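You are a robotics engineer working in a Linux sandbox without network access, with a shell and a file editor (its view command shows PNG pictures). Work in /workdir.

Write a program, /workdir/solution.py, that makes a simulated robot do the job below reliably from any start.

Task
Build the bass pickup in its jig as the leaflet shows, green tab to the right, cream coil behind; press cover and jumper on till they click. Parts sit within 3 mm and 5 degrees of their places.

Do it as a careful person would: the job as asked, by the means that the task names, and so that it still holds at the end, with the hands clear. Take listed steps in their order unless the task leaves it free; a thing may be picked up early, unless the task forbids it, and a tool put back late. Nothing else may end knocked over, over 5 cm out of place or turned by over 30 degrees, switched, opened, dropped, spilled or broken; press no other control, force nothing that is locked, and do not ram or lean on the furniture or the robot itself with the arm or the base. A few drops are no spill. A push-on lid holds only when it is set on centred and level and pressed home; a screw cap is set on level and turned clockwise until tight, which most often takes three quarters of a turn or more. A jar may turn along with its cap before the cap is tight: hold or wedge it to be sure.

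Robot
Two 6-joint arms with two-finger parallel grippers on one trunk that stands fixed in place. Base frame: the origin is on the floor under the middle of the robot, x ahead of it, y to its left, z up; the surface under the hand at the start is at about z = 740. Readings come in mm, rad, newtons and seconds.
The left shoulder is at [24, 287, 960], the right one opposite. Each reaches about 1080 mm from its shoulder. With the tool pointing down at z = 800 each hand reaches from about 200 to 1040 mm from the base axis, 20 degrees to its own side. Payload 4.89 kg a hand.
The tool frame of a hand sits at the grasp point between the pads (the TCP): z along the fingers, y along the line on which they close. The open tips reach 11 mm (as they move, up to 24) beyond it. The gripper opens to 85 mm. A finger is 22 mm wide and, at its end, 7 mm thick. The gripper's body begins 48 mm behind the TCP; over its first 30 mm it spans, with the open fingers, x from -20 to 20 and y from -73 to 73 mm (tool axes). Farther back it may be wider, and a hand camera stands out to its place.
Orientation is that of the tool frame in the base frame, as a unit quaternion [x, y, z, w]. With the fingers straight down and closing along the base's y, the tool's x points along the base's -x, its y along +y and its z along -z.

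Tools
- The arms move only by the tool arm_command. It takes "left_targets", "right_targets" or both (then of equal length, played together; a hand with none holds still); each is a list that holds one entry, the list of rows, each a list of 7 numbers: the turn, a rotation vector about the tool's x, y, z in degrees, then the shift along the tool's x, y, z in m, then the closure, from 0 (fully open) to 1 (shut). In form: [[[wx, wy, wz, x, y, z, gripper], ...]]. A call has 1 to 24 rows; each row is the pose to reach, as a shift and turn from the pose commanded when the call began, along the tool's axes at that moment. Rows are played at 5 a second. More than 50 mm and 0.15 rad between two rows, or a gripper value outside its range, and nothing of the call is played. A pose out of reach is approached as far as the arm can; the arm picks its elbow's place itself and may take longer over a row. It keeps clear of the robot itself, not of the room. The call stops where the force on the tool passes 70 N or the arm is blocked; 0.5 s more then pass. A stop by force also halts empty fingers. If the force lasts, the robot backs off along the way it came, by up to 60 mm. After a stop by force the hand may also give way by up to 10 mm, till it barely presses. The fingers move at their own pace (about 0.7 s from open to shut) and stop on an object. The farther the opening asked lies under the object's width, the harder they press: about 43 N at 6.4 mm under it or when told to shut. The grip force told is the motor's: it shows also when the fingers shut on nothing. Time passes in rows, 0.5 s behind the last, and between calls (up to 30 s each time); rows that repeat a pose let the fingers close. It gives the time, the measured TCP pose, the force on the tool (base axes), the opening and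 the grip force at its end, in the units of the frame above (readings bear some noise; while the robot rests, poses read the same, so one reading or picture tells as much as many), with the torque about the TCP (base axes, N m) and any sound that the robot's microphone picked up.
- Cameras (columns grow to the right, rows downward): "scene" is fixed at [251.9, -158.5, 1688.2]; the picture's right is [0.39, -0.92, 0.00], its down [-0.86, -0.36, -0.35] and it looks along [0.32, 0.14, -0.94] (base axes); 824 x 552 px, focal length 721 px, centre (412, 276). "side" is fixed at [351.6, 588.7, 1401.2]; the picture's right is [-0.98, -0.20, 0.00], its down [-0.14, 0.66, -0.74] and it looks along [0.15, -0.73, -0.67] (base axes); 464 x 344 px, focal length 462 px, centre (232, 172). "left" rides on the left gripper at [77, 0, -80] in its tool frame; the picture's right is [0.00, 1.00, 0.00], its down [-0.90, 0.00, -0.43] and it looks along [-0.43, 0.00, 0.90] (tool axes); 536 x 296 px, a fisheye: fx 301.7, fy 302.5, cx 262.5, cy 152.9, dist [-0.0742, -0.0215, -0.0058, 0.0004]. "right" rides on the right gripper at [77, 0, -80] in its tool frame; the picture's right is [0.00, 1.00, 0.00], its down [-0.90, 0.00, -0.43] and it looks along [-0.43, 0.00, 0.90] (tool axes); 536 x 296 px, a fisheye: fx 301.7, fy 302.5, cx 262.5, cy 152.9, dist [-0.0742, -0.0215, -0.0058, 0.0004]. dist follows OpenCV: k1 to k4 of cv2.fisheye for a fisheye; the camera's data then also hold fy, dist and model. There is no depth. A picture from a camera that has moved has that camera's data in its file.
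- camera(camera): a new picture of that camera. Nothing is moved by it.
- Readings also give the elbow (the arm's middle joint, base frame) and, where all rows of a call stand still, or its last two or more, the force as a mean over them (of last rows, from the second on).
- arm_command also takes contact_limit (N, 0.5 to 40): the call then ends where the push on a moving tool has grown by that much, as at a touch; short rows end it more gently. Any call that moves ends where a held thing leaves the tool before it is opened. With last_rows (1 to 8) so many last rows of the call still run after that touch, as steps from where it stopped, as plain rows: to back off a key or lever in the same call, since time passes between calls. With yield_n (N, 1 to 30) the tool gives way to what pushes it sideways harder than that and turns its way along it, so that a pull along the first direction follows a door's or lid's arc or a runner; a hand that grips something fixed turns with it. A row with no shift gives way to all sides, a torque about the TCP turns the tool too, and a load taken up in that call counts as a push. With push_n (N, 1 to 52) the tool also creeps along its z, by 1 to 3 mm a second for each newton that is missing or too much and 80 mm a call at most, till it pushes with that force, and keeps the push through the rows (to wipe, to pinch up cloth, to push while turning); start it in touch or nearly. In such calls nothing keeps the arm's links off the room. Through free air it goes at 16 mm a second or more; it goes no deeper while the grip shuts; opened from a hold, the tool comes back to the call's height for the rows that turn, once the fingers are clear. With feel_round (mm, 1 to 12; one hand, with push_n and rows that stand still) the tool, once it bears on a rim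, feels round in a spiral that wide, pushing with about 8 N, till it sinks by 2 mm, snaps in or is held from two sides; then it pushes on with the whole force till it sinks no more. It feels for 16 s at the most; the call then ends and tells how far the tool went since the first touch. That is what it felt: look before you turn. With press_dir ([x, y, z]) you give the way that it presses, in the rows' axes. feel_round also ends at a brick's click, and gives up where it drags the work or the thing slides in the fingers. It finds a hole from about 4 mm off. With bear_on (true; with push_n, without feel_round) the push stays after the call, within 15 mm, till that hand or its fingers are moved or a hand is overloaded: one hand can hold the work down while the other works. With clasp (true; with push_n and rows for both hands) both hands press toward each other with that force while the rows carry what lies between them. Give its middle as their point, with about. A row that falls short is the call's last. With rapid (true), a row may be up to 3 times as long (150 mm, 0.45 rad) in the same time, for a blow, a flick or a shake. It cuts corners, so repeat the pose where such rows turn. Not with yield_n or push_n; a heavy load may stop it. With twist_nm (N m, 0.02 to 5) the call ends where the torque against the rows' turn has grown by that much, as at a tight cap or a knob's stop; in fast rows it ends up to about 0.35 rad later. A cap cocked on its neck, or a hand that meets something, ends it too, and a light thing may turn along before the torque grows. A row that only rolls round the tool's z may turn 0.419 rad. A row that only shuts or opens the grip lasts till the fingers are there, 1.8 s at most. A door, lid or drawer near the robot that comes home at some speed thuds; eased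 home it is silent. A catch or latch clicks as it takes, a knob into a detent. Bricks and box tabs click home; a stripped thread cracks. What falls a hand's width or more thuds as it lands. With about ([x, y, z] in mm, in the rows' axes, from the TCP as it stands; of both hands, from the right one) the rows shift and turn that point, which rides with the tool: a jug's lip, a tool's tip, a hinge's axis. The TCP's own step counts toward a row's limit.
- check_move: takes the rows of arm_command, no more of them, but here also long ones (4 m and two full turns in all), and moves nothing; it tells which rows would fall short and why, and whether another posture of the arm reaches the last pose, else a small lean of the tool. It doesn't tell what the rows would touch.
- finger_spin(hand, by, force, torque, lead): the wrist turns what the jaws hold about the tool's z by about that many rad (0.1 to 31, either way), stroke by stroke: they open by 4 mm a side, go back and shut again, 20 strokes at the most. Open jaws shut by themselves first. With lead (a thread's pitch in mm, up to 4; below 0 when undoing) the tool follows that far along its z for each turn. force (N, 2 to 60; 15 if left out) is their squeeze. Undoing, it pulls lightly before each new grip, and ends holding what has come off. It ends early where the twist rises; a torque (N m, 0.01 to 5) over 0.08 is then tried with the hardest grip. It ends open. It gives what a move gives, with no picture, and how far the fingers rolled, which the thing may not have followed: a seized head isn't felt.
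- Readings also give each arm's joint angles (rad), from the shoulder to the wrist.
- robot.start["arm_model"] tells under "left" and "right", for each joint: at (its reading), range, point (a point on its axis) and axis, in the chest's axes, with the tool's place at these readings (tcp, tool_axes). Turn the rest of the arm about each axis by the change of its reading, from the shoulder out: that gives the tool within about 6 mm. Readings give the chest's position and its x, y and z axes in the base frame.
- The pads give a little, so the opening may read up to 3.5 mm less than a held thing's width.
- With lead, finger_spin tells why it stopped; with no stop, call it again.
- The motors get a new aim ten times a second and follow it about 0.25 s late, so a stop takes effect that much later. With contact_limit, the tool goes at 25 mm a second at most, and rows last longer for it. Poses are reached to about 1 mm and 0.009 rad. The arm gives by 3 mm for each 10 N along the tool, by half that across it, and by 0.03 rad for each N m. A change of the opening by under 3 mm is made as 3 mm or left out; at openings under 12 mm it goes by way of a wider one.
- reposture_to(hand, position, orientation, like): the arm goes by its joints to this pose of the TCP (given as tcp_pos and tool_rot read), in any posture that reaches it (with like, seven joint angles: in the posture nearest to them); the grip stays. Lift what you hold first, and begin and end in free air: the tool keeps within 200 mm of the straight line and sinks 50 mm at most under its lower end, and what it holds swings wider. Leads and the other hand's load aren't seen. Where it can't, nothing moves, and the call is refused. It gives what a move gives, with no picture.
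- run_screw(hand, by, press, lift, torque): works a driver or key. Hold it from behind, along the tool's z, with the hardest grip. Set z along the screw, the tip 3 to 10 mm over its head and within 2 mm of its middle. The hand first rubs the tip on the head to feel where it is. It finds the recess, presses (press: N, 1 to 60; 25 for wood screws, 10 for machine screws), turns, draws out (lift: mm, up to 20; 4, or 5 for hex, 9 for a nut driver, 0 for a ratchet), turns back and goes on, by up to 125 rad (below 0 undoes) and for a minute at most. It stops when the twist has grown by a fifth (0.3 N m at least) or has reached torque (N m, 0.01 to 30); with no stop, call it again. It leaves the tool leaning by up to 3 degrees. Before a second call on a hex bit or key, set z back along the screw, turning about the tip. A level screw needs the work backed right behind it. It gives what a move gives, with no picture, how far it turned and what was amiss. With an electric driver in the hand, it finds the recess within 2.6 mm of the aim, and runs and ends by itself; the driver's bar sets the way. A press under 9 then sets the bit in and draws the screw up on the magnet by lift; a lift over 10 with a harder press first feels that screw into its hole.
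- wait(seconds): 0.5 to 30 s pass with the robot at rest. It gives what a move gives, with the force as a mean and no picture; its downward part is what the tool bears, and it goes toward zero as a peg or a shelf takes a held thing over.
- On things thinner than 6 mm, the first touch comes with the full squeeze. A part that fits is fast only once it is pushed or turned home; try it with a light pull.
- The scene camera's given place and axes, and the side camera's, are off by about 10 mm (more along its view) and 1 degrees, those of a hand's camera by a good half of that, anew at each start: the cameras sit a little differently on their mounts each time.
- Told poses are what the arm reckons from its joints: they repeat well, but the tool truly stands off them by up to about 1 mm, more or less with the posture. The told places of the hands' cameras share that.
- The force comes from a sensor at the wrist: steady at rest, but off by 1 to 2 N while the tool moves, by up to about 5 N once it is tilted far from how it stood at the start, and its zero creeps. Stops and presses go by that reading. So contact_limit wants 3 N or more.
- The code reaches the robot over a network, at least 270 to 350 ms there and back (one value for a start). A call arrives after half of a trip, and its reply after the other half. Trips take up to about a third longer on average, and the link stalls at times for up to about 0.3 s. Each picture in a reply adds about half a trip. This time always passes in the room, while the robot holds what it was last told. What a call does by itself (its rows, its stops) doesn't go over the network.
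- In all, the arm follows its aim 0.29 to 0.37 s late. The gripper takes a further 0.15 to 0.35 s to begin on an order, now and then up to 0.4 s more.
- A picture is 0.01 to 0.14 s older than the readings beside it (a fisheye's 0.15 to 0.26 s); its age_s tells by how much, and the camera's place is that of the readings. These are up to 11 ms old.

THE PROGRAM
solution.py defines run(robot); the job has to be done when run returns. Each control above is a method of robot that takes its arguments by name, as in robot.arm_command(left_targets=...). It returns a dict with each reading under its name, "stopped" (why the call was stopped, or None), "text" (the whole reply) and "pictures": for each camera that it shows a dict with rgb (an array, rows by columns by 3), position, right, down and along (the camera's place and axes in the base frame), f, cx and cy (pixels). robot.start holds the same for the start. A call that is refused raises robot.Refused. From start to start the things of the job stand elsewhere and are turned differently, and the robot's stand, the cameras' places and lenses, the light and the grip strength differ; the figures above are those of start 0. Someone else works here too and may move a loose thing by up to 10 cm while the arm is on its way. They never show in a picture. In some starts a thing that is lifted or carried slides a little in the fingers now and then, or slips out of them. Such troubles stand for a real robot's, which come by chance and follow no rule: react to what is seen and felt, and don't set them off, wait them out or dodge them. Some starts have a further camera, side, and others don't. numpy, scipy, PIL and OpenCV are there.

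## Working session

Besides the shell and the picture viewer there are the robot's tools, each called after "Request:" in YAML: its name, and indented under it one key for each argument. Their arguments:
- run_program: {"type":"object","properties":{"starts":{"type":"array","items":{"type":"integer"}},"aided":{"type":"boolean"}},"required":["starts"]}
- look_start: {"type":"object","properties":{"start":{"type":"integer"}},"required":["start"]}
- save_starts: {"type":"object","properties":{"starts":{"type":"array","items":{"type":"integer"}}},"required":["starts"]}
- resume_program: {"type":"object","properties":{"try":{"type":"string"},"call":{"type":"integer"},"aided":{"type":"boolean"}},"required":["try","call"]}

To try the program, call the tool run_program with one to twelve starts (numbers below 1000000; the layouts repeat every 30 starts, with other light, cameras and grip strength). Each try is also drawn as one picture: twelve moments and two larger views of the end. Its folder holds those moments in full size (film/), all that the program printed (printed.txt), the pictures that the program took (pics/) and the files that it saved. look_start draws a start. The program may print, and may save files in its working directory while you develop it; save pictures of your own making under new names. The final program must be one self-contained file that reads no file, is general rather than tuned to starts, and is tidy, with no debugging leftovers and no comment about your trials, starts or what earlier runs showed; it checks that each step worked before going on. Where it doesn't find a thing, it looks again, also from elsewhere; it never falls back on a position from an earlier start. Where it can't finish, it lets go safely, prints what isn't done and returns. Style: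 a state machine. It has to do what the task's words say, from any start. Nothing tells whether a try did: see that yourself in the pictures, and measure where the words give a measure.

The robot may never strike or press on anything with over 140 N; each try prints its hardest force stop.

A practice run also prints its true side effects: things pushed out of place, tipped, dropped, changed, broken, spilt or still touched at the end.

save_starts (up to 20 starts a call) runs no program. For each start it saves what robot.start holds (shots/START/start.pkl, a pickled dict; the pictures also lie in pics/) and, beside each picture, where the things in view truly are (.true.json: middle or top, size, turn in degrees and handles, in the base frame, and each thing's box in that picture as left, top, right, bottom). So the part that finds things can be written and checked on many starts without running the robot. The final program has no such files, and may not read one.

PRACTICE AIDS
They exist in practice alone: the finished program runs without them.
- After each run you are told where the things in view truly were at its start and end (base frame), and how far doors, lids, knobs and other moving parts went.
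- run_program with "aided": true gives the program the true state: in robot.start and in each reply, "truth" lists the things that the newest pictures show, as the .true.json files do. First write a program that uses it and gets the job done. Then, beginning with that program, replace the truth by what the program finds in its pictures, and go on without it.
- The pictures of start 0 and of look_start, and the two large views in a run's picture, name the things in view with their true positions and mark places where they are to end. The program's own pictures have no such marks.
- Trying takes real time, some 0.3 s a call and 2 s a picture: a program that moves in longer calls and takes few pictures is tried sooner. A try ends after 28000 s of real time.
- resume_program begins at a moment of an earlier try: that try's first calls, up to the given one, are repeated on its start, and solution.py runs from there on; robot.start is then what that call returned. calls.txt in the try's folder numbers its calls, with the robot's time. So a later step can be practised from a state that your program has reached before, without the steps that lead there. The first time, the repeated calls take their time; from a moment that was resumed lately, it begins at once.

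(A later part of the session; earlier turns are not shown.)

Request:
run_program:
  starts: [16]
  aided: true

```text
start 16: the program ran to its end; ended at 425 s after 211 calls; force stops 0; side effects: none; picture: runs/011_start16/film.png
truly, at the start (base frame, mm): brass base plate middle [557.0, 188.0, 763.0], turned -90.0 degrees; bar magnet middle [491.0, 196.0, 753.0], turned -90.0 degrees; cream wound coil middle [641.0, -132.0, 746.0], turned 114.0 degrees; black wound coil middle [576.0, -184.0, 746.0], turned -99.0 degrees; steel pole piece middle [378.0, 26.0, 751.0], turned -70.0 degrees; steel pole piece middle [505.0, -136.0, 751.0], turned -5.0 degrees; steel pole piece middle [649.0, 84.0, 751.0], turned -142.0 degrees; steel pole piece middle [540.0, -81.0, 751.0], turned -171.0 degrees; steel pole piece middle [450.0, -205.0, 751.0], turned -6.0 degrees; steel pole piece middle [392.0, 201.0, 751.0], turned -163.0 degrees; steel pole piece middle [494.0, 124.0, 751.0], turned -5.0 degrees; steel pole piece middle [509.0, -262.0, 751.0], turned -52.0 degrees; black pickup cover middle [644.0, 181.0, 750.0], turned 88.0 degrees; red jumper middle [626.0, -245.0, 746.0], turned 21.0 degrees; pickup leaflet middle [796.0, 10.0, 873.0], turned -90.0 degrees; white polish bottle middle [449.0, 373.0, 788.0], turned -90.0 degrees
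truly, at the end (base frame, mm): brass base plate middle [585.0, 0.0, 766.0], turned -90.0 degrees; bar magnet middle [491.0, 196.0, 753.0], turned -90.0 degrees; cream wound coil middle [641.0, -132.0, 746.0], turned 114.0 degrees; black wound coil middle [576.0, -184.0, 746.0], turned -99.0 degrees; steel pole piece middle [378.0, 26.0, 751.0], turned -70.0 degrees; steel pole piece middle [505.0, -136.0, 751.0], turned -5.0 degrees; steel pole piece middle [649.0, 84.0, 751.0], turned -142.0 degrees; steel pole piece middle [540.0, -81.0, 751.0], turned -171.0 degrees; steel pole piece middle [450.0, -205.0, 751.0], turned -6.0 degrees; steel pole piece middle [392.0, 201.0, 751.0], turned -163.0 degrees; steel pole piece middle [494.0, 124.0, 751.0], turned -5.0 degrees; steel pole piece middle [509.0, -262.0, 751.0], turned -52.0 degrees; black pickup cover middle [644.0, 181.0, 750.0], turned 88.0 degrees; red jumper middle [626.0, -245.0, 746.0], turned 21.0 degrees; pickup leaflet middle [796.0, 10.0, 873.0], turned -90.0 degrees; brass bush middle [411.0, -520.0, 757.0], turned -90.0 degrees
Setback: the left hand did not get where it was sent (stopped in row 3 (left hand): the held thing left the tool; the commanded pose is now the measur
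Setback: the left hand did not get where it was sent (stopped in row 3 (left hand): the held thing left the tool; the commanded pose is now the measur
Setback: the left hand did not get where it was sent (stopped in row 3 (left hand): the held thing left the tool; the commanded pose is now the measur
Setback: the left hand did not get where it was sent (stopped in row 3 (left hand): the held thing left the tool; the commanded pose is now the measur
```

```bash
cd /workdir && wc -l src/*.py dev.py && cat src/00_head.py src/10_geometry.py src/20_models.py src/40_hand.py
```

```text
   23 src/00_head.py
  157 src/10_geometry.py
   46 src/20_models.py
  197 src/30_vision.py
  140 src/40_hand.py
   46 src/50_jig.py
  112 src/60_kinds.py
  128 src/70_search.py
  407 src/80_job.py
   32 dev.py
 1288 total
import copy
import itertools
from dataclasses import dataclass

import cv2
import numpy as np
from scipy.optimize import least_squares
from scipy.spatial import ConvexHull
from scipy.spatial.transform import Rotation

CORNERS = ((1, 1), (-1, 1), (-1, -1), (1, -1))
ANY, WOOD, RED, GREEN, BRASS, BLACK, GREY, STEEL, CREAM, COPPER, SLATE, WHITE, HOLE, HIDDEN = range(14)




class Setback(Exception):
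    """A step has not worked as it should."""


def require(condition, trouble):
    if not condition:
        raise Setback(trouble)
# ---------------------------------------------------------------- geometry

def rot(axis, degrees):
    return Rotation.from_euler(axis, degrees, degrees=True).as_matrix()


def frame(position=(0, 0, 0), axes=np.eye(3)):
    pose = np.eye(4)
    pose[:3, :3], pose[:3, 3] = axes, position
    return pose


def shift(x=0.0, y=0.0, z=0.0):
    return frame((x, y, z))


def turn(axis, degrees):
    return frame(axes=rot(axis, degrees))


def nudge(step):
    """The pose of six numbers: a shift in mm and a rotation vector in degrees."""
    return frame(step[:3], cv2.Rodrigues(np.radians(np.array(step[3:6], float)))[0])


def inverse(pose):
    return frame(-pose[:3, 3] @ pose[:3, :3], pose[:3, :3].T)


def apply(pose, points):
    return np.asarray(points, float) @ pose[:3, :3].T + pose[:3, 3]


def unit(vectors):
    return vectors / (np.linalg.norm(vectors, axis=-1, keepdims=True) + 1e-12)


def heading(pose):
    return np.degrees(np.arctan2(pose[1, 0], pose[0, 0]))


def tilt(pose):
    return np.degrees(np.arccos(np.clip(pose[2, 2], -1, 1)))


def wrap(degrees):
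    return (degrees + 180) % 360 - 180


def raised(pose, height):
    return shift(z=height) @ pose


def difference(a, b):
    """Pose b seen from pose a, as the six numbers that nudge takes."""
    step = inverse(a) @ b
    return np.r_[step[:3, 3], Rotation.from_matrix(step[:3, :3]).as_rotvec(degrees=True)]


def distance(a, b):
    return np.linalg.norm(a[:3, 3] - b[:3, 3])


def angle(a, b):
    return np.linalg.norm(difference(a, b)[3:])


class Solid:
    """A convex solid of one colour between two rings of corners."""

    def __init__(self, lower, upper, colour):
        lower, upper = np.array(lower, float), np.array(upper, float)
        self.rings, self.colour = (lower, upper), colour
        corners = np.vstack([lower, upper])
        self.planes = np.unique(np.round(ConvexHull(corners).equations, 4), axis=0)
        self.middle = corners.mean(0)
        self.radius = np.linalg.norm(corners - self.middle, axis=1).max()
        starts = np.vstack([lower, upper, lower])
        ends = np.vstack([np.roll(lower, 1, 0), np.roll(upper, 1, 0), upper])
        points, tangents = [], []
        for a, b in zip(starts, ends):
            length = np.linalg.norm(b - a)
            if length > 0.4:
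                count = max(1, round(length / 1.2))
                points.append(a + np.outer((np.arange(count) + 0.5) / count, b - a))
                tangents.append(np.tile((b - a) / length, (count, 1)))
        self.points, self.tangents = np.vstack(points), np.vstack(tangents)

    def moved(self, pose, colour=None):
        other = copy.copy(self)
        normals = self.planes[:, :3] @ pose[:3, :3].T
        other.planes = np.c_[normals, self.planes[:, 3] - normals @ pose[:3, 3]]
        other.rings = tuple(apply(pose, ring) for ring in self.rings)
        other.middle, other.points = apply(pose, self.middle), apply(pose, self.points)
        other.tangents = self.tangents @ pose[:3, :3].T
        other.colour = colour or self.colour
        return other

    def clearance(self, points):
        """How far points lie outside the solid, at least; below zero inside it."""
        return (points @ self.planes[:, :3].T + self.planes[:, 3]).max(-1)


def prism(outline, low, high, colour):
    outline = np.array(outline, float)
    return Solid(*(np.c_[outline, np.full(len(outline), z)] for z in (low, high)), colour)


def rectangle(xs, ys):
    return [(xs[0], ys[0]), (xs[1], ys[0]), (xs[1], ys[1]), (xs[0], ys[1])]


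def box(xs, ys, zs, colour):
    return prism(rectangle(xs, ys), *zs, colour)


def rounded(half_x, half_y, radius):
    arcs = [(sx, sy, np.radians(90 * k + a)) for k, (sx, sy) in enumerate(CORNERS) for a in (0, 30, 60, 90)]
    return [(sx * (half_x - radius) + radius * np.cos(a), sy * (half_y - radius) + radius * np.sin(a))
            for sx, sy, a in arcs]


def cylinder(x, y, diameter, low, high, colour):
    count = 24 if diameter > 5 else 12
    around = np.arange(count) * 2 * np.pi / count
    radius = diameter / (1 + np.cos(np.pi / count))
    return prism(np.c_[x + radius * np.cos(around), y + radius * np.sin(around)], low, high, colour)


def moved(solids, pose, colour=None):
    return [solid.moved(pose, colour) for solid in solids]


def gap(solids, others, enough):
    """The least distance between two sets of solids, up to enough; below zero where they overlap."""
    least = enough
    for a, b in itertools.product(solids, others):
        if max(a.clearance(b.middle) - b.radius, b.clearance(a.middle) - a.radius) < least:
            least = min(least, a.clearance(b.points[::2]).min(), b.clearance(a.points[::2]).min())
    return least


def cast(solids, origin, rays):
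    """Range and colour of the first solid along each unit ray."""
    ranges, colours = np.full(len(rays), np.inf), np.zeros(len(rays), int)
    for solid in solids:
        to_middle = solid.middle - origin
        near = np.flatnonzero(to_middle @ to_middle - (rays @ to_middle) ** 2 < solid.radius ** 2)
        slope = rays[near] @ solid.planes[:, :3].T + 1e-12
        crossing = -(solid.planes[:, :3] @ origin + solid.planes[:, 3]) / slope
        enter = np.where(slope < 0, crossing, -np.inf).max(1)
        leave = np.where(slope > 0, crossing, np.inf).min(1)
        hit = (enter < leave) & (enter > 0) & (enter < ranges[near])
        ranges[near[hit]], colours[near[hit]] = enter[hit], solid.colour
    return ranges, colours


# ---------------------------------------------------------------- the kit
# Each part has its origin under its middle, x along its length and z up. The jig's origin lies on
# its board between the corner stops, with x toward the green tab (right) and y toward the back.

BOARD_HEIGHT = 14.2
PIN_X, ROW_Y = 41.5, 11.0
POLE_XS = (-28.5, -9.5, 9.5, 28.5)
PLATE_TOP, COIL_SEAT, COIL_HEIGHT, POLE_LENGTH = 3.0, 8.0, 12.0, 22.0


def corner_stop(sx, sy):
    def leg(foot, top):
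        return Solid(*([(sx * x, sy * y, z) for x, y in rectangle(*extent)]
                       for extent, z in ((foot, 0.8), (top, 5.5))), RED)
    return [leg(((34, 56), (25.3, 31)), ((34, 56), (26.7, 31))),
            leg(((50.3, 56), (13, 27)), ((51.7, 56), (13, 27)))]


def holes(rows, height, pole_size, pin_size):
    sizes = [(x, pole_size) for x in POLE_XS] + [(x, pin_size) for x in (-PIN_X, PIN_X)]
    return [cylinder(x, y, size, height - 0.1, height + 0.03, HOLE) for x, size in sizes for y in rows]


def coil(colour):
    return ([prism(rounded(46, 10.5, 6), z, z + 1.5, colour) for z in (0, 10.5)]
            + [prism(rounded(44.5, 9.7, 6), 1.5, 10.5, COPPER)] + holes([0], COIL_HEIGHT, 9.7, 3.6))


JIG = ([solid for corner in CORNERS for solid in corner_stop(*corner)]
       + [cylinder(72 * sx, 36 * sy, 6.2, 0.6, 1.1, STEEL) for sx, sy in CORNERS])
BOARD = [box((-82, 82), (-46.5, 46.5), (-BOARD_HEIGHT, 0), WOOD)]
PLATE = ([box((-49.6, 49.6), (-24.5, 24.5), (0, PLATE_TOP), BRASS), box((49.6, 70), (-11, 11), (1.2, 2.8), GREEN)]
         + [box((36 * sx, 47.5 * sx), (6.5 * sy, 22.3 * sy), (PLATE_TOP, COIL_SEAT), BLACK) for sx, sy in CORNERS]
         + [box((42.5 * sx, 47.5 * sx), (-7, 7), (PLATE_TOP, COIL_SEAT), BLACK) for sx in (-1, 1)]
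         + [cylinder(PIN_X * sx, ROW_Y * sy, 3, COIL_SEAT, 25, HIDDEN) for sx, sy in CORNERS])
MAGNET = [box((-42, 42), (-6, 6), (0, 5), GREY)]
POLE = [cylinder(0, 0, 9, 0, POLE_LENGTH - 0.6, HIDDEN), cylinder(0, 0, 8.4, POLE_LENGTH - 0.6, POLE_LENGTH, STEEL)]
COVER = [prism(rounded(50, 25, 3), 0, 20, BLACK)] + holes((-ROW_Y, ROW_Y), 20, 10.4, 4)
JUMPER = [box((-6, 6), (-7.5, 7.5), (0, 16), RED)]
LYING_JUMPER = [box((-8, 8), (-7.5, 7.5), (0, 12), RED)]
# Only the upper band of a lying pole looks like steel; its flanks mirror the bench.
LYING_POLE = [box((-11, 11), (-3.2, 3.2), (6.8, 7.8), STEEL)]
RACK = [box((-166, 166), (-15.5, 15.5), (0, 11), WOOD)]
TRAY = [box((-47, 47), (-56, 56), (0, 4), SLATE)] + [box((x - 4, x + 4), (-54, 54), (4, 11), WOOD) for x in (-24, 24)]
LEAFLET = [Solid(*([(x, y, z) for x, y in rectangle((-214, 214), ys)] for ys, z in (((-4, 200), 0), ((130, 145), 270))),
                 WHITE)]


# ---------------------------------------------------------------- the hands

FULL_OPENING = 85.0
FINGERS_DOWN = np.diag([-1.0, 1.0, -1.0])
CAMERA_PLACE, CAMERA_SIGHT = np.array([77.0, 0.0, -80.0]), unit(np.array([-0.43, 0.0, 0.9]))
HAND_BODY = [box((-38, 38), (-45, 45), (-142, -78), HIDDEN), cylinder(0, 0, 110, -300, -142, HIDDEN),
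             box((38, 104), (-22, 22), (-128, -70), HIDDEN)]


def tip_length(opening):
    """How far the finger tips reach beyond the TCP."""
    return np.interp(opening, (0, 12, 21, 34.5, 51, 68.4, 85), (23.8, 24.2, 24.0, 23.2, 20.8, 16.8, 11.0))


def fingers(opening):
    """The fingers in the tool frame."""
    tip, inner = tip_length(opening), opening / 2
    return [box((-half, half), (s * (inner + near), s * (inner + far)), (tip - top, tip - foot), HIDDEN)
            for s in (-1, 1)
            for half, near, far, foot, top in ((11, 0, 7.3, 0, 38), (8, 7, 16, 10, 42), (19, 0, 31, 42, 102))]


def pinch(opening, x, height, yaw=0.0, lean=0.0):
    """The tool pose that has the middle of the finger tips at that place.

    At yaw 0 the fingers close along y and the camera is toward -x; a lean above 0 lifts the camera.
    """
    axes = rot("z", yaw) @ rot("y", lean) @ FINGERS_DOWN
    return frame(np.array([x, 0, height]) - axes[:, 2] * tip_length(opening), axes)


def viewpoint(target, span, yaw=0.0, lean=0.0):
    """The tool pose from which the camera looks at the target over that span; straight down at lean 25."""
    axes = rot("z", yaw) @ rot("y", lean) @ FINGERS_DOWN
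    return frame(target - axes @ (CAMERA_PLACE + span * CAMERA_SIGHT), axes)


def between(a, b, share):
    return a @ nudge(difference(a, b) * share)


class Hand:
    """One arm with its gripper and camera. Poses are kept in the base frame."""

    def __init__(self, robot, side):
        self.robot, self.side = robot, side
        self.sign = 1 if side == "left" else -1
        self.mount, self.jig = np.zeros(6), None
        self.closure = 0.0
        self._read(robot.start)
        self.aim = self.pose
        self.told_cameras = [difference(self.pose, View(robot.start["pictures"][side]).told)]
        arm = robot.start["arm_model"][side]
        chest = frame(robot.start["chest position"], np.transpose(robot.start["chest axes"]))
        self.shoulder = apply(chest, arm["point"][0])
        self.wrist_offset = np.subtract(arm["tcp"], arm["point"][0]) @ arm["axis"][1]
        self.rest = frame(self.shoulder + (320, 80 * self.sign, 60), FINGERS_DOWN)

    def _read(self, reply):
        def reading(name):
            return np.array(reply[f"{self.side}_{name}"], float)
        self.reply = reply
        self.pose = frame(reading("tcp_pos"), Rotation.from_quat(reading("tool_rot")).as_matrix())
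        self.force, self.opening = reading("ft_force"), float(reading("gripper_width"))

    def _play(self, poses, **options):
        """Plays one row for each pose; tells whether the call ran to its end."""
        steps = [difference(self.aim, pose) for pose in poses]
        rows = [[float(value) for value in (*step[3:], *step[:3] / 1000, self.closure)] for step in steps]
        self._read(self.robot.arm_command(**{self.side + "_targets": [rows]}, **options))
        slack = 1.0 + 0.3 * np.linalg.norm(self.force)
        followed = distance(poses[-1], self.pose) < slack and angle(poses[-1], self.pose) < slack
        self.aim = poses[-1] if followed and not self.reply["stopped"] else self.pose
        return not self.reply["stopped"]

    def go(self, *goals, pace=40.0, hold=0, **options):
        """Moves in straight lines through the goals; tells whether nothing stopped it."""
        poses, last = [], self.aim
        for goal in goals:
            count = int(np.ceil(max(distance(last, goal) / pace, angle(last, goal) / 8) - 0.001))
            poses += [between(last, goal, (k + 1) / count) for k in range(count)]
            last = goal
        poses += [last] * hold
        return all(self._play(poses[k:k + 24], **options) for k in range(0, len(poses), 24))

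    def reach(self, *goals, **options):
        """Moves through free air to the last goal."""
        arrived = self.go(*goals, hold=1, **options)
        require(arrived and distance(self.pose, goals[-1]) < 6 and angle(self.pose, goals[-1]) < 4,
                f"the {self.side} hand did not get where it was sent ({self.reply['stopped'] or 'out of reach'})")

    def aim_opening(self, opening):
        """Has the fingers go to this opening during the next move."""
        self.closure = float(np.clip(1 - opening / FULL_OPENING, 0, 1))

    def set_opening(self, opening):
        self.aim_opening(opening)
        self.go(hold=5)

    def push(self, force, rows=6, **options):
        """Presses along the fingers; tells whether something clicked."""
        self.go(hold=rows, push_n=force, **options)
        self.aim = self.pose
        return self.heard_click()

    def heard_click(self):
        return "click" in self.reply["text"].lower()

    def look(self):
        view = View(self.robot.camera(camera=self.side)["pictures"][self.side], self.mount)
        self.told_cameras.append(difference(self.pose, view.told))
        self.aim = view.tool = view.told @ inverse(nudge(np.median(self.told_cameras, axis=0)))
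        view.fingers = moved(fingers(self.opening), view.tool)
        return view

    def bearing(self, position):
        """The heading of the arm's plane with the tool at that position."""
        x, y = position[:2] - self.shoulder[:2]
        return np.degrees(np.arctan2(y, x) - np.arcsin(np.clip(self.wrist_offset / np.hypot(x, y), -1, 1)))

    def roll(self, pose):
        """How far the wrist is rolled from the middle of its range."""
        return wrap(np.degrees(np.arctan2(-pose[0, 1], pose[1, 1])) - self.bearing(pose[:3, 3]))

    def can_reach(self, pose):
        return abs(self.roll(pose)) < 160 and 300 < np.linalg.norm(pose[:2, 3] - self.shoulder[:2]) < 880

    def travel(self, goal, height, farthest=np.inf):
        """Goes up, across at that height at least and down; it crosses and turns no farther ahead than that."""
        height = max(height, self.aim[2, 3], goal[2, 3])
        above = [raised(pose, height - pose[2, 3]) for pose in (self.aim, goal)]
        if angle(*above) < 25 and distance(*above) < 90:
            self.reach(*above, goal)
            return
        start, end = (shift(x=min(0, farthest - pose[0, 3])) @ pose for pose in above)
        middle = (start[:3, 3] + end[:3, 3]) / 2
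        yaw = self.bearing(middle) + (self.roll(start) + self.roll(end)) / 2
        self.reach(above[0], start, frame(middle, rot("z", yaw) @ FINGERS_DOWN), end, above[1], goal)
```

```bash
cd /workdir && cat src/60_kinds.py src/80_job.py dev.py
```

```text
# ---------------------------------------------------------------- the things to find and the steps

@dataclass
class Mark:
    """A patch of one colour as seen from above, weighed by itself and against the band around it."""
    colour: int
    half_size: tuple
    middle: tuple = (0, 0)
    radius: float = 0.0
    weight: float = 1.0
    contrast: float = 1.0


@dataclass(eq=False)
class Grip:
    """The width between the pads and the tool's pose on the part."""
    width: float
    tool: np.ndarray


@dataclass(eq=False)
class Kind:
    """One kind of thing as it rests on the bench. It looks the same after a turn by its period."""
    name: str
    model: list
    top: float
    marks: list
    grips: list = ()
    period: float = 180.0
    may_tilt: bool = False
    upright: "Kind" = None

    def when_upright(self):
        return self.upright or self


@dataclass(eq=False)
class Thing:
    kind: Kind
    pose: np.ndarray
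    quality: float = 0.0

    def solids(self):
        return moved(self.kind.model, self.pose)

    def overlaps(self, other):
        """Whether the middle of either lies within the outline of the other, seen from above."""
        return any(a.kind.model[0].clearance(np.r_[difference(a.pose, b.pose)[:2], a.kind.model[0].middle[2]]) < 3
                   for a, b in ((self, other), (other, self)))


def grips(width, height, offsets, yaw=0.0):
    return [Grip(width, turn("z", yaw) @ pinch(width, offset, height)) for offset in offsets]


ALONG_A_BAR = (0, -7, 7, -14, 14, -21, 21)
ROUND = 15.0

BASE_PLATE = Kind(
    "base plate", PLATE, 5,
    [Mark(GREEN, (10, 11), (60, 0), weight=0.4, contrast=0.15), Mark(BRASS, (34, 22), weight=0.2, contrast=0)]
    + [Mark(BLACK, (5, 21), (42 * s, 0), weight=0.2, contrast=0.1) for s in (-1, 1)],
    grips(25, 9.5, [PIN_X]) + grips(25, 9.5, [PIN_X], 180), period=360, may_tilt=True)
BAR_MAGNET = Kind("bar magnet", MAGNET, 5, [Mark(GREY, (42, 6))], grips(12, 0.5, ALONG_A_BAR))
BLACK_COIL = Kind("black coil", coil(BLACK), 12, [Mark(BLACK, (46, 10.5), radius=6)], grips(21, 4, ALONG_A_BAR))
CREAM_COIL = Kind("cream coil", coil(CREAM), 12, [Mark(CREAM, (46, 10.5), radius=6)], grips(21, 6, ALONG_A_BAR))
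STANDING_POLE = Kind("pole piece", POLE, 22, [Mark(STEEL, (4.2, 4.2), radius=4.2)], grips(9, 12.5, [0]), period=ROUND)
PICKUP_COVER = Kind("cover", COVER, 20, [Mark(BLACK, (50, 25), radius=3)],
                    grips(50, 6, ALONG_A_BAR + (-30, 30)) + grips(50, 12, ALONG_A_BAR + (-30, 30)))
STANDING_JUMPER = Kind("jumper", JUMPER, 16, [Mark(RED, (6, 7.5))], grips(15, 6, [-4]))
POLE_ON_SIDE = Kind("lying pole piece", LYING_POLE, 7, [Mark(STEEL, (11, 3))],
                    grips(9, 1, (0, -6, 6)) + grips(22, 1, (0, -5, 5), 90), upright=STANDING_POLE)
JUMPER_ON_SIDE = Kind("lying jumper", LYING_JUMPER, 12, [Mark(RED, (8, 7.5))],
                      grips(15, 3, (0, -4, 4, -8, 8)) + grips(16, 3, (0, -4, 4, -8, 8), 90), upright=STANDING_JUMPER)
SOUGHT_KINDS = (BASE_PLATE, BAR_MAGNET, BLACK_COIL, CREAM_COIL, STANDING_POLE, POLE_ON_SIDE, PICKUP_COVER,
                JUMPER_ON_SIDE)

STANDING_LEAFLET = Kind(
    "leaflet", LEAFLET, 2,
    [Mark(WHITE, (208, 3), (0, 4), weight=0.35, contrast=0), Mark(WOOD, (208, 4), (0, -5), weight=0.35, contrast=0)]
    + [Mark(colour, (5, 3), (x * s, 4), weight=0.075, contrast=0)
       for colour, x in ((WHITE, 204), (WOOD, 217)) for s in (-1, 1)])
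POLE_RACK = Kind("rack", RACK, 11, [Mark(WOOD, (4.5, 4.5), (x, 0), 4.5, -1 / 8, -1 / 8) for x in range(-147, 148, 42)])
PARTS_TRAY = Kind("tray", TRAY, 4, [Mark(SLATE, (46, 55), weight=2), Mark(WOOD, (46, 55), weight=-0.5, contrast=0)])


@dataclass(eq=False)
class Step:
    """One part of the leaflet. Heights count from the part's seat."""
    kind: Kind
    seat: np.ndarray
    entry: float            # where the part begins to go into or onto its guide
    release: float          # where the fingers let go of it
    press: Grip             # where the finger tips then bear on it
    clicks: bool = False
    guide: "Step" = None


def leaflet_steps():
    def on_top(height, opening=0, x=0):
        return Grip(opening, pinch(opening, x, height))

    coils = [Step(kind, shift(0, y, COIL_SEAT), 17, release, on_top(COIL_HEIGHT))
             for kind, y, release in ((BLACK_COIL, -ROW_Y, 0), (CREAM_COIL, ROW_Y, 7))]
    poles = [Step(STANDING_POLE, shift(x, row.seat[1, 3], PLATE_TOP), 17, 5.5, on_top(POLE_LENGTH), guide=row)
             for row in coils for x in POLE_XS]
    return [Step(BASE_PLATE, np.eye(4), 5.5, 0, on_top(PLATE_TOP)),
            Step(BAR_MAGNET, shift(z=PLATE_TOP), 5, 0, on_top(5)), *coils, *poles,
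            Step(PICKUP_COVER, shift(z=PLATE_TOP), 22, 0, on_top(20, 36), clicks=True),
            Step(STANDING_JUMPER, shift(60, 0, PLATE_TOP), 8, 0, on_top(16, x=-4), clicks=True)]


# ---------------------------------------------------------------- the jumper's holes

def hole_contrast(view, pose):
    """How much darker the lying jumper's +x face is where its two holes would be."""
    across, up = np.meshgrid(np.arange(-7, 7.01, 0.25), np.arange(2, 10.01, 0.25))
    face = np.log(sample(view.rgb[..., 0], view.project(apply(pose, np.dstack([across * 0 + 8, across, up])))) + 12)
    dips = cv2.GaussianBlur(face, (0, 0), 7) - cv2.GaussianBlur(face, (0, 0), 2.5)
    return max(dips[row, column - 12] + dips[row, column + 12] for row in range(11, 22) for column in range(25, 32)) / 2


# ---------------------------------------------------------------- the job

PICK_LEAN = 55.0
SPARE_OPENING = 7.0
MOST_SETBACKS = 30


def hand_solids(opening, tool):
    return moved(fingers(opening) + HAND_BODY, tool)


def leaning_grasp(kind):
    """How a lying part is stood on its +x end: the width, the tool's poses before and after, and its hold."""
    half_length, width = kind.upright.top / 2, kind.upright.grips[0].width
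    before = pinch(width, half_length - 8.4, 9.7, 180, PICK_LEAN)
    thickness = 2 * kind.upright.model[0].rings[0][:, 0].max()
    hold = inverse(before) @ shift(half_length, 0, thickness / 2) @ turn("y", -90)
    return width, before, inverse(hold), hold


def face_viewpoint(pose):
    """The tool pose for a close, low look at the lying jumper's +x face."""
    return pose @ raised(viewpoint(np.array([8, 0, 6.0]), 65, 180, PICK_LEAN - 90), 24)


class Job:
    """The state machine. Each state is a method that returns the next state."""

    def __init__(self, robot):
        self.hands = [Hand(robot, side) for side in ("left", "right")]
        self.hand = None
        self.steps, self.built = leaflet_steps(), []
        self.stack = np.eye(4)
        self.bench_height = robot.start["chest position"][2] - 220.0
        self.fixtures, self.loose, self.blocked = [], [], []
        self.part = self.grip = self.hold = None
        self.surveys = self.setbacks = 0

    # ---- what is where

    def assembly(self, steps=None):
        return [solid for step in (self.built if steps is None else steps)
                for solid in moved(step.kind.model, step.seat)]

    def obstacles(self):
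        """All that the hand has to keep off, but for the part in work."""
        jig = self.hand.jig
        things = [thing for thing in self.fixtures + self.loose if thing is not self.part]
        beyond_the_bench = box((-600, -325), (-300, 300), (-15, 90), HIDDEN)
        return ([solid for thing in things for solid in thing.solids()] + moved(JIG + BOARD + [beyond_the_bench], jig)
                + moved(self.assembly(), jig @ self.stack))

    def clear_spot(self, solids):
        """A pose on the bench in front of the jig around which there is room for these solids."""
        bench, obstacles = self.hand.jig @ shift(z=-BOARD_HEIGHT), self.obstacles()
        places = sorted(itertools.product(range(-100, 221, 20), (-115, -100, -85)),
                        key=lambda place: np.hypot(place[0], place[1] + 100))
        best, most = None, -np.inf
        for place in places:
            room = gap(moved(solids, bench @ shift(*place)), obstacles, 6)
            if room > most:
                best, most = bench @ shift(*place), room
            if most >= 6:
                break
        return best

    # ---- moving

    def use(self, hand):
        if self.hand not in (None, hand):
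            self.travel(self.hand.rest)
        self.hand = hand

    def travel(self, goal):
        farthest = self.hand.jig[0, 3] + 45 if self.hand.jig is not None else np.inf
        self.hand.travel(goal, self.bench_height + 95, farthest)

    def holding(self):
        return self.hold is not None and self.hand.opening > 5

    def close_on(self, width, tool):
        """Comes down along the fingers onto the tool pose, and grips."""
        hand = self.hand
        hand.go(tool @ shift(z=-20), tool, pace=4, contact_limit=6)
        if distance(hand.pose, tool) > 2.5:
            self.blocked.append(tool)
            raise Setback(f"the fingers met something on their way to the {self.part.kind.name}")
        hand.set_opening(0)
        require(abs(hand.opening - width) < 2.5, f"the fingers did not get the {self.part.kind.name}")

    def let_go(self, lift):
        hand = self.hand
        hand.set_opening(hand.opening + 6)
        self.hold = None
        hand.reach(hand.aim @ shift(z=-lift), pace=15)

    def put_down(self, pose):
        """Sets the held part on the bench at that pose."""
        tool = pose @ inverse(self.hold)
        self.travel(raised(tool, 14))
        require(self.holding(), f"the {self.part.kind.name} slipped out")
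        self.hand.go(raised(tool, -2), pace=2, contact_limit=4)
        self.let_go(30)
        self.part.pose = pose

    # ---- states: getting ready

    def start(self):
        for hand in self.hands:
            hand.reach(hand.rest)
        return self.calibrate

    def calibrate(self):
        """Measures a camera's place on its hand by the empty jig, and the jig's height by touch."""
        self.use(next(hand for hand in self.hands if hand.jig is None))
        hand, height = self.hand, self.bench_height + BOARD_HEIGHT
        hand.aim_opening(FULL_OPENING)
        for place in ((620, 30), (520, 30), (620, 170), (620, -110), (720, 30)):
            self.travel(viewpoint(np.array([*place, height]), 330))
            if spotted := spot_jig(hand.look(), height):
                break
        require(spotted, "the jig is not in view")
        views = []
        for yaw, offset, span in ((90, 20, 190), (90, -10, 270), (0, -30, 200), (0, 30, 190), (-90, 20, 190),
                                  (-90, -10, 270)):
            yaw = yaw * hand.sign + self.setbacks % 3 * 7
            self.travel(viewpoint(spotted[0][:3, 3] + rot("z", yaw) @ (offset, 0, 0), span, yaw))
            views.append(hand.look())
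        hand.mount, jig = calibrate(views, height, 3)
        hand.aim_opening(17)
        touch = frame(jig[:3, 3]) @ pinch(17, 0, 0, -90 * hand.sign)
        hand.reach(raised(touch, 12))
        require(not hand.go(raised(touch, -8), pace=1.5, contact_limit=4), "the jig's board was not felt")
        height = hand.pose[2, 3] - tip_length(hand.opening)
        hand.reach(raised(touch, 30))
        require(abs(height - jig[2, 3]) < 6, "something lies on the jig")
        hand.mount, hand.jig = calibrate(views, height, 0.02)
        self.bench_height = height - BOARD_HEIGHT
        return self.calibrate if any(hand.jig is None for hand in self.hands) else self.survey

    def survey(self):
        """Looks over the whole bench, each time from other places, and lists what lies there."""
        views, aside = [], ((0, 0), (30, 30), (-30, -20))[self.surveys % 3]
        for hand in sorted(self.hands, key=lambda other: other is not self.hand):
            self.use(hand)
            hand.aim_opening(FULL_OPENING)
            for x, y in ((75, 0), (225, 0), (225, -100), (75, -100), (75, -200), (225, -200)):
                self.travel(viewpoint(apply(hand.jig, (aside[0] - x * hand.sign, aside[1] + y, 256)), 0, 0, 5))
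                views.append(hand.look())
        self.surveys += 1
        jig = self.hand.jig
        self.fixtures = self.fixtures or find_fixtures(views, jig)
        hidden = [solid for thing in self.fixtures if thing.kind is STANDING_LEAFLET for solid in thing.solids()]
        hidden += moved(JIG, jig) + moved(self.assembly(), jig @ self.stack)
        self.loose = find_parts(views, jig, [step.kind for step in self.steps], hidden)
        return self.choose

    # ---- states: fetching a part

    def choose(self):
        """Picks the part for the next step, and the hand for it."""
        if not self.steps:
            return self.finish
        kind = self.steps[0].kind
        parts = [thing for thing in self.loose if thing.kind.when_upright() is kind]
        require(parts, f"no {kind.name} is in view")

        def near_hand(thing):
            return self.hands[0 if thing.pose[1, 3] > 0 else 1]

        parts.sort(key=lambda thing: (thing.kind is not kind, near_hand(thing) is not self.hand))
        for least_room in (2, 0):
            for self.part in parts:
                if self.plan_grip(near_hand(self.part)) > least_room:
                    self.use(near_hand(self.part))
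                    return self.approach
        raise Setback(f"there is no room to grip the {kind.name}")

    def plan_grip(self, hand, keep_roll=None):
        """Chooses the grip that has the most room around it, and tells that room."""
        part = self.part
        obstacles = [solid for solid in self.obstacles() if solid.clearance(part.pose[:3, 3]) < 200]
        best, room_of_best, most = None, -np.inf, -np.inf
        for degrees, (rank, grip) in itertools.product(np.arange(0, 360, part.kind.period), enumerate(part.kind.grips)):
            pose = part.pose @ turn("z", degrees)
            tool = pose @ grip.tool
            if hand.can_reach(tool) and not any(distance(tool, b) < 4 and angle(tool, b) < 20 for b in self.blocked):
                room = gap(hand_solids(grip.width + SPARE_OPENING, tool), obstacles, 5)
                roll = hand.roll(tool) - (-90 * hand.sign if keep_roll is None else keep_roll)
                merit = room - 0.1 * rank - abs(roll) / (300 if keep_roll is None else 30)
                if merit > most:
                    best, room_of_best, most = (pose, grip), room, merit
        if best:
            part.pose, self.grip = best
        return room_of_best

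    def look_closely(self, tool):
        """Finds the part anew from over its grip and from aside of that."""
        hand, part, obstacles = self.hand, self.part, self.obstacles()
        hover = raised(tool, max(30, self.bench_height + 72 - tool[2, 3]))
        aside = max((raised(hover, 35) @ shift(*way) for way in ((-50, 0), (-20, 45), (-20, -45), (20, 0))),
                    key=lambda pose: gap(hand_solids(hand.opening, pose), obstacles, 10))
        self.travel(aside)
        views = [hand.look()]
        hand.reach(hover)
        views.append(hand.look())
        guesses = [part]
        if part.kind.when_upright() is STANDING_JUMPER:
            guesses = [Thing(kind, part.pose @ turn("z", degrees))
                       for kind in (JUMPER_ON_SIDE, STANDING_JUMPER) for degrees in (0, 90)]
        found = max((refine(guess, views, hand.jig[2, 3] - BOARD_HEIGHT, 9) for guess in guesses),
                    key=lambda thing: thing.quality)
        require(found.quality > 0.35, f"the {part.kind.name} is no longer at its place")
        part.kind, part.pose = found.kind, found.pose

    def approach(self):
        self.hand.aim_opening(self.grip.width + 14)
        self.look_closely(self.part.pose @ self.grip.tool)
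        require(self.plan_grip(self.hand, self.hand.roll(self.hand.aim)) > -0.5,
                f"there is no room to grip the {self.part.kind.name}")
        return self.grasp

    def grasp(self):
        hand, tool = self.hand, self.part.pose @ self.grip.tool
        hand.aim_opening(self.grip.width + SPARE_OPENING)
        over = raised(tool, hand.aim[2, 3] - tool[2, 3])
        if angle(over, hand.aim) > 25:
            self.travel(over)
        hand.reach(over)
        self.close_on(self.grip.width, tool)
        x, _, z = difference(hand.pose, tool)[:3]
        self.hold = shift(x, 0, z) @ inverse(self.grip.tool)
        return self.lay_down if self.part.kind.upright else self.insert

    # ---- states: standing a lying part up

    def lay_down(self):
        """Lays the part on a clear spot, pointing to the left or the right."""
        hand, kind = self.hand, self.part.kind
        width, before, after, _ = leaning_grasp(kind)
        needs = hand_solids(width + SPARE_OPENING, before) + hand_solids(width + SPARE_OPENING, after)
        spot = self.clear_spot(needs + moved(needs, turn("z", 180)))
        self.put_down(min((spot, spot @ turn("z", 180)), key=lambda pose: abs(hand.roll(pose @ inverse(self.hold)))))
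        self.part.pose = spot @ turn("z", 90 - 90 * hand.sign)
        return self.find_holes if kind is JUMPER_ON_SIDE else self.stand_up

    def find_holes(self):
        """Looks at both ends of the lying jumper for the one with the holes."""
        hand, part = self.hand, self.part
        hand.aim_opening(FULL_OPENING)
        views = []
        for degrees in (0, 180):
            self.travel(face_viewpoint(part.pose @ turn("z", degrees)))
            views.append(hand.look())
        found = refine(part, views, hand.jig[2, 3] - BOARD_HEIGHT, 12)
        require(found.quality > 0.35, "the jumper is no longer at its place")
        ends = [found.pose, found.pose @ turn("z", 180)]
        contrasts = [hole_contrast(view, end) for view, end in zip(views, ends)]
        print("holes", contrasts)
        part.pose = ends[np.argmax(contrasts)]
        return self.stand_up

    def stand_up(self):
        """Grips the lying part with the hand leaning one way, and leans it the other way to stand the part up."""
        hand, part = self.hand, self.part
        width, before, _, hold = leaning_grasp(part.kind)
        hand.aim_opening(width + 14)
        self.travel(raised(part.pose @ before, 30))
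        view = hand.look()
        part.pose, match = fit(part.kind.model, part.pose, [view], (4, 4, 0.1, 0.02, 0.02, 8), 12)
        require(match > 0.3, f"the {part.kind.name} is no longer at its place")
        hand.reach(part.pose @ before @ shift(z=-30))
        self.close_on(width, part.pose @ before)
        self.hold, part.kind = hold, part.kind.upright
        tool = part.pose @ inverse(hold)
        hand.reach(raised(hand.aim, 25), raised(tool, 25), raised(tool, 10))
        require(self.holding(), f"the {part.kind.name} slipped out")
        hand.go(raised(tool, -3), pace=1.5, contact_limit=4)
        self.let_go(35)
        return self.choose

    # ---- states: fitting a part

    def check_hold(self, view):
        """Measures how the part sits in the fingers."""
        kind, guess = self.part.kind, view.tool @ self.hold
        require(self.holding(), f"the {kind.name} slipped out")
        spin = 0.01 if kind.period == ROUND else 0.5
        firm = fit(kind.model, guess, [view], (1.5, 0.4, 0.2, 0.3, 0.2, spin), 5)
        slid = fit(kind.model, guess, [view], (4, 0.4, 4, 1, 5, spin), 14)
        print("hold", difference(guess, firm[0]), firm[1], difference(guess, slid[0]), slid[1])
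        pose, match = slid if slid[1] > firm[1] + 0.1 else firm
        require(match > 0.3, f"the {kind.name} has shifted in the fingers")
        self.hold = inverse(view.tool) @ pose

    def measure_stack(self, view, guides, hidden):
        """The plate's pose as these fitted parts show it."""
        jig = self.hand.jig
        hidden = hidden + moved(self.assembly([step for step in self.built if step not in guides]), jig @ self.stack)
        if guides:
            pose, match = fit(self.assembly(guides), jig @ self.stack, [view], (0.6, 0.6, 0.1, 0.02, 0.02, 0.4), 4,
                              hidden + moved(JIG, jig))
        else:
            pose, match = fit(JIG, jig, [view], (0.6, 0.6, 0.1, 0.02, 0.02, 0.3), 4, hidden)
        print("stack", difference(jig @ self.stack, pose), match)
        return pose if match > 0.3 else jig @ self.stack

    def insert(self):
        """Carries the part over its seat, lines it up by sight and lowers it by feel."""
        hand, step, model = self.hand, self.steps[0], self.part.kind.model
        around = moved(self.assembly() + JIG, hand.jig)

        def merit(seat):
            tool = raised(hand.jig @ seat @ inverse(self.hold), step.release)
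            return gap(hand_solids(self.grip.width + 6, tool), around, 1.5), -abs(hand.roll(tool))

        seat = max([step.seat] + [step.seat @ turn("z", 180)] * (step.kind.period < 360), key=merit)
        self.travel(raised(hand.jig @ self.stack @ seat @ inverse(self.hold), step.entry + 20))
        self.check_hold(hand.look())
        hand.reach(raised(hand.jig @ self.stack @ seat @ inverse(self.hold), step.entry + 6))
        view = hand.look()
        self.check_hold(view)
        stack = self.measure_stack(view, [step.guide] if step.guide else self.built,
                                   moved(model, view.tool @ self.hold, HIDDEN))
        tool = stack @ seat @ inverse(self.hold)

        def height():
            return hand.pose[2, 3] - tool[2, 3]

        hand.reach(raised(tool, step.entry + 3))
        hand.go(raised(tool, step.release or -1.5), pace=2, contact_limit=10)
        print("down", height(), hand.force, hand.reply["stopped"], hand.heard_click())
        if height() > step.release + 2.5:
            hand.push(10, feel_round=3)
            print("felt", height(), difference(tool, hand.pose), hand.reply["text"].split("\n")[0], hand.heard_click())
        require(height() < step.release + 3.5, f"the {step.kind.name} does not go onto its seat")
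        self.let_go(step.kind.top + 4)
        return self.press

    def press(self):
        """Presses the part home with the finger tips, and feels that it is at its height."""
        hand, step = self.hand, self.steps[0]
        seat = hand.jig @ self.stack @ step.seat
        tool = min((seat @ turn("z", degrees) @ step.press.tool for degrees in (0, 180)),
                   key=lambda pose: angle(pose, hand.aim))
        hand.set_opening(step.press.width)
        hand.reach(raised(tool, hand.aim[2, 3] - tool[2, 3]))
        hand.go(raised(tool, -3), pace=2, contact_limit=5)
        print("touch", hand.pose[2, 3] - tool[2, 3], hand.heard_click())
        clicked = hand.heard_click()
        for force in (15, 25, 35, 45, 52) * step.clicks:
            clicked = hand.push(force)
            print("push", force, hand.pose[2, 3] - tool[2, 3], hand.force, clicked)
            if clicked:
                print(hand.reply["text"])
                break
        height = hand.pose[2, 3] - tool[2, 3]
        hand.aim_opening(40)
        hand.reach(raised(tool, 8))
        hand.reach(raised(tool, 45))
        view = hand.look()
        self.built.append(self.steps.pop(0))
        self.loose.remove(self.part)
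        self.stack = inverse(hand.jig) @ self.measure_stack(view, self.built, [])
        return self.choose

    # ---- states: the end, and setbacks

    def finish(self):
        self.use(None)
        print("The pickup is built.")

    def recover(self):
        """Gets the hand free and clear; a part that it still holds is set down."""
        hand = self.hand
        hand.go(hand.aim @ shift(z=-30), pace=15)
        if self.holding():
            needs = moved(self.part.kind.model, np.eye(4)) + hand_solids(hand.opening + 6, inverse(self.hold))
            spot = self.clear_spot(needs + moved(needs, turn("z", 180)))
            self.put_down(min((spot, spot @ turn("z", 180)), key=lambda pose: abs(hand.roll(pose @ inverse(self.hold)))))
        self.hold = None
        return self.survey if all(hand.jig is not None for hand in self.hands) else self.calibrate


def run(robot):
    job = Job(robot)
    state = job.start
    while state:
        try:
            print("--", state.__name__, job.part and job.part.kind.name)
            state = state()
        except Setback as setback:
            print("Setback:", setback)
            job.setbacks += 1
            state = job.recover if job.setbacks < 4 else None
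import pickle
np.set_printoptions(suppress=True,precision=2,linewidth=170)
def P(T): return np.r_[T[:3,3],heading(T),tilt(T)]
LOG=[]
_look=Hand.look
def look(self):
    import sys
    cam=self.robot.camera; got={}
    class R:
        def camera(_,**k): got.update(cam(**k)); return got
    robot,self.robot=self.robot,R()
    try: v=_look(self)
    finally: self.robot=robot
    p=dict(got['pictures'][self.side]); p['rgb']=cv2.imencode('.png',p['rgb'])[1]
    f=sys._getframe(1); tags=[]
    while f and len(tags)<3: tags.append(f.f_code.co_name); f=f.f_back
    LOG.append(dict(tags=tags,side=self.side,pic=p,tool=v.tool,opening=self.opening,mount=self.mount,jig=self.jig,truth=got.get('truth')))
    v.index=len(LOG)-1
    return v
Hand.look=look

_run=run
def run(robot):
    import builtins,io,traceback
    out=io.StringIO(); pr=builtins.print
    def p(*a): pr(*[f'{x:.2f}' if isinstance(x,(float,np.floating)) else x for x in a],file=out)
    globals()['print']=p
    try: _run(robot)
    except Exception: out.write(traceback.format_exc())
    finally:
        pickle.dump(LOG,open('log.pkl','wb')); open('dev.txt','w').write(out.getvalue())
        pr('\n'.join([l[:150] for l in out.getvalue().split('\n') if l.startswith(('Setback','The ','Not ','Trace')) or 'Error' in l][-8:]))
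```

```bash
cd /workdir && ls runs/011_start16 && cat runs/011_start16/dev.txt | cut -c1-250 | head -100; cat runs/011_start16/calls.txt | cut -c1-200 | tail -70
```

```text
calls.txt
dev.txt
film
film.png
log.pkl
pics
printed.txt
solution.py
-- start None
-- calibrate None
-- calibrate None
-- survey None
-- choose None
-- approach base plate
-- grasp base plate
-- insert base plate
hold [-0.51 -0.09  0.26  0.12 -0.29 -0.05] 0.83 [-0.56 -0.11  0.29  0.84 -0.42 -0.01] 0.84
hold [-0.01 -0.05  0.15  0.09 -0.01  0.02] 0.86 [-0.02 -0.06  0.23  0.56  0.04  0.04] 0.86
stack [-0.24 -0.27  0.01  0.   -0.    0.  ] 0.76
down 0.88 [-1.3  1.3  5. ] None False
-- press base plate
Setback: the left hand did not get where it was sent (stopped in row 3 (left hand): the held thing left the tool; the commanded pose is now the measured one)
-- recover base plate
-- survey base plate
-- choose base plate
-- approach base plate
-- grasp base plate
-- insert base plate
hold [-0.17 -0.06  0.27  0.12 -0.24 -0.12] 0.84 [-0.21 -0.07  0.33  0.69 -0.32 -0.09] 0.84
hold [-0.04 -0.05  0.15  0.08  0.01  0.01] 0.86 [-0.05 -0.05  0.25  0.39  0.09  0.03] 0.86
stack [ 0.01 -0.26 -0.    0.   -0.    0.01] 0.79
down 0.62 [-2.1  1.3  4.4] None False
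-- press base plate
Setback: the left hand did not get where it was sent (stopped in row 3 (left hand): the held thing left the tool; the commanded pose is now the measured one)
-- recover base plate
-- survey base plate
-- choose base plate
-- approach base plate
-- grasp base plate
-- insert base plate
hold [-0.24 -0.66  0.22  0.08 -0.3   0.55] 0.83 [-0.27 -0.67  0.28  0.58 -0.44  0.58] 0.84
hold [-0.05 -0.02  0.17  0.09 -0.    0.02] 0.85 [-0.06 -0.02  0.3   0.55  0.06  0.04] 0.86
stack [-0.14 -0.26  0.01  0.   -0.    0.03] 0.77
down 0.59 [-2.   0.5  4.9] None False
-- press base plate
Setback: the left hand did not get where it was sent (stopped in row 3 (left hand): the held thing left the tool; the commanded pose is now the measured one)
-- recover base plate
-- survey base plate
-- choose base plate
-- approach base plate
-- grasp base plate
-- insert base plate
hold [-0.09 -0.32  0.24  0.12 -0.52  0.22] 0.83 [-0.17 -0.34  0.17  0.88 -0.9   0.27] 0.83
hold [-0.07 -0.01  0.09  0.11 -0.13  0.  ] 0.85 [-0.09 -0.02  0.12  0.7  -0.21  0.04] 0.85
stack [-0.12 -0.24  0.01  0.   -0.    0.02] 0.78
down 0.56 [-1.4  0.5  5.1] None False
-- press base plate
Setback: the left hand did not get where it was sent (stopped in row 3 (left hand): the held thing left the tool; the commanded pose is now the measured one)
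142 281.6 s arm_command
143 281.9 s camera
144 284.2 s arm_command
145 284.6 s camera
146 286.9 s arm_command
147 287.2 s camera
148 289.6 s arm_command
149 289.9 s camera
150 306.5 s arm_command
151 311.8 s arm_command
152 312.1 s camera
153 313.9 s arm_command
154 314.2 s camera
155 316.4 s arm_command
156 318.9 s arm_command
157 321.2 s arm_command
158 323.1 s arm_command
159 323.4 s camera
160 325.0 s arm_command
161 325.3 s camera
162 326.9 s arm_command
163 328.8 s arm_command
164 331.5 s arm_command
165 332.8 s arm_command
166 335.1 s arm_command
167 336.3 s arm_command
168 337.6 s arm_command
169 341.9 s arm_command
170 342.2 s camera
171 345.0 s arm_command
172 345.3 s camera
173 347.4 s arm_command
174 347.7 s camera
175 350.0 s arm_command
176 350.3 s camera
177 352.6 s arm_command
178 353.0 s camera
179 355.3 s arm_command
180 355.6 s camera
181 359.1 s arm_command
182 363.8 s arm_command
183 364.1 s camera
184 366.9 s arm_command
185 367.2 s camera
186 369.3 s arm_command
187 369.6 s camera
188 371.9 s arm_command
189 372.2 s camera
190 374.6 s arm_command
191 374.9 s camera
192 377.2 s arm_command
193 377.5 s camera
194 394.6 s arm_command
195 399.9 s arm_command
196 400.2 s camera
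197 401.9 s arm_command
198 402.2 s camera
199 404.5 s arm_command
200 407.0 s arm_command
201 409.3 s arm_command
202 411.2 s arm_command
203 411.5 s camera
204 413.1 s arm_command
205 413.4 s camera
206 415.0 s arm_command
207 416.9 s arm_command
208 419.8 s arm_command
209 421.1 s arm_command
210 423.4 s arm_command
211 424.7 s arm_command
```

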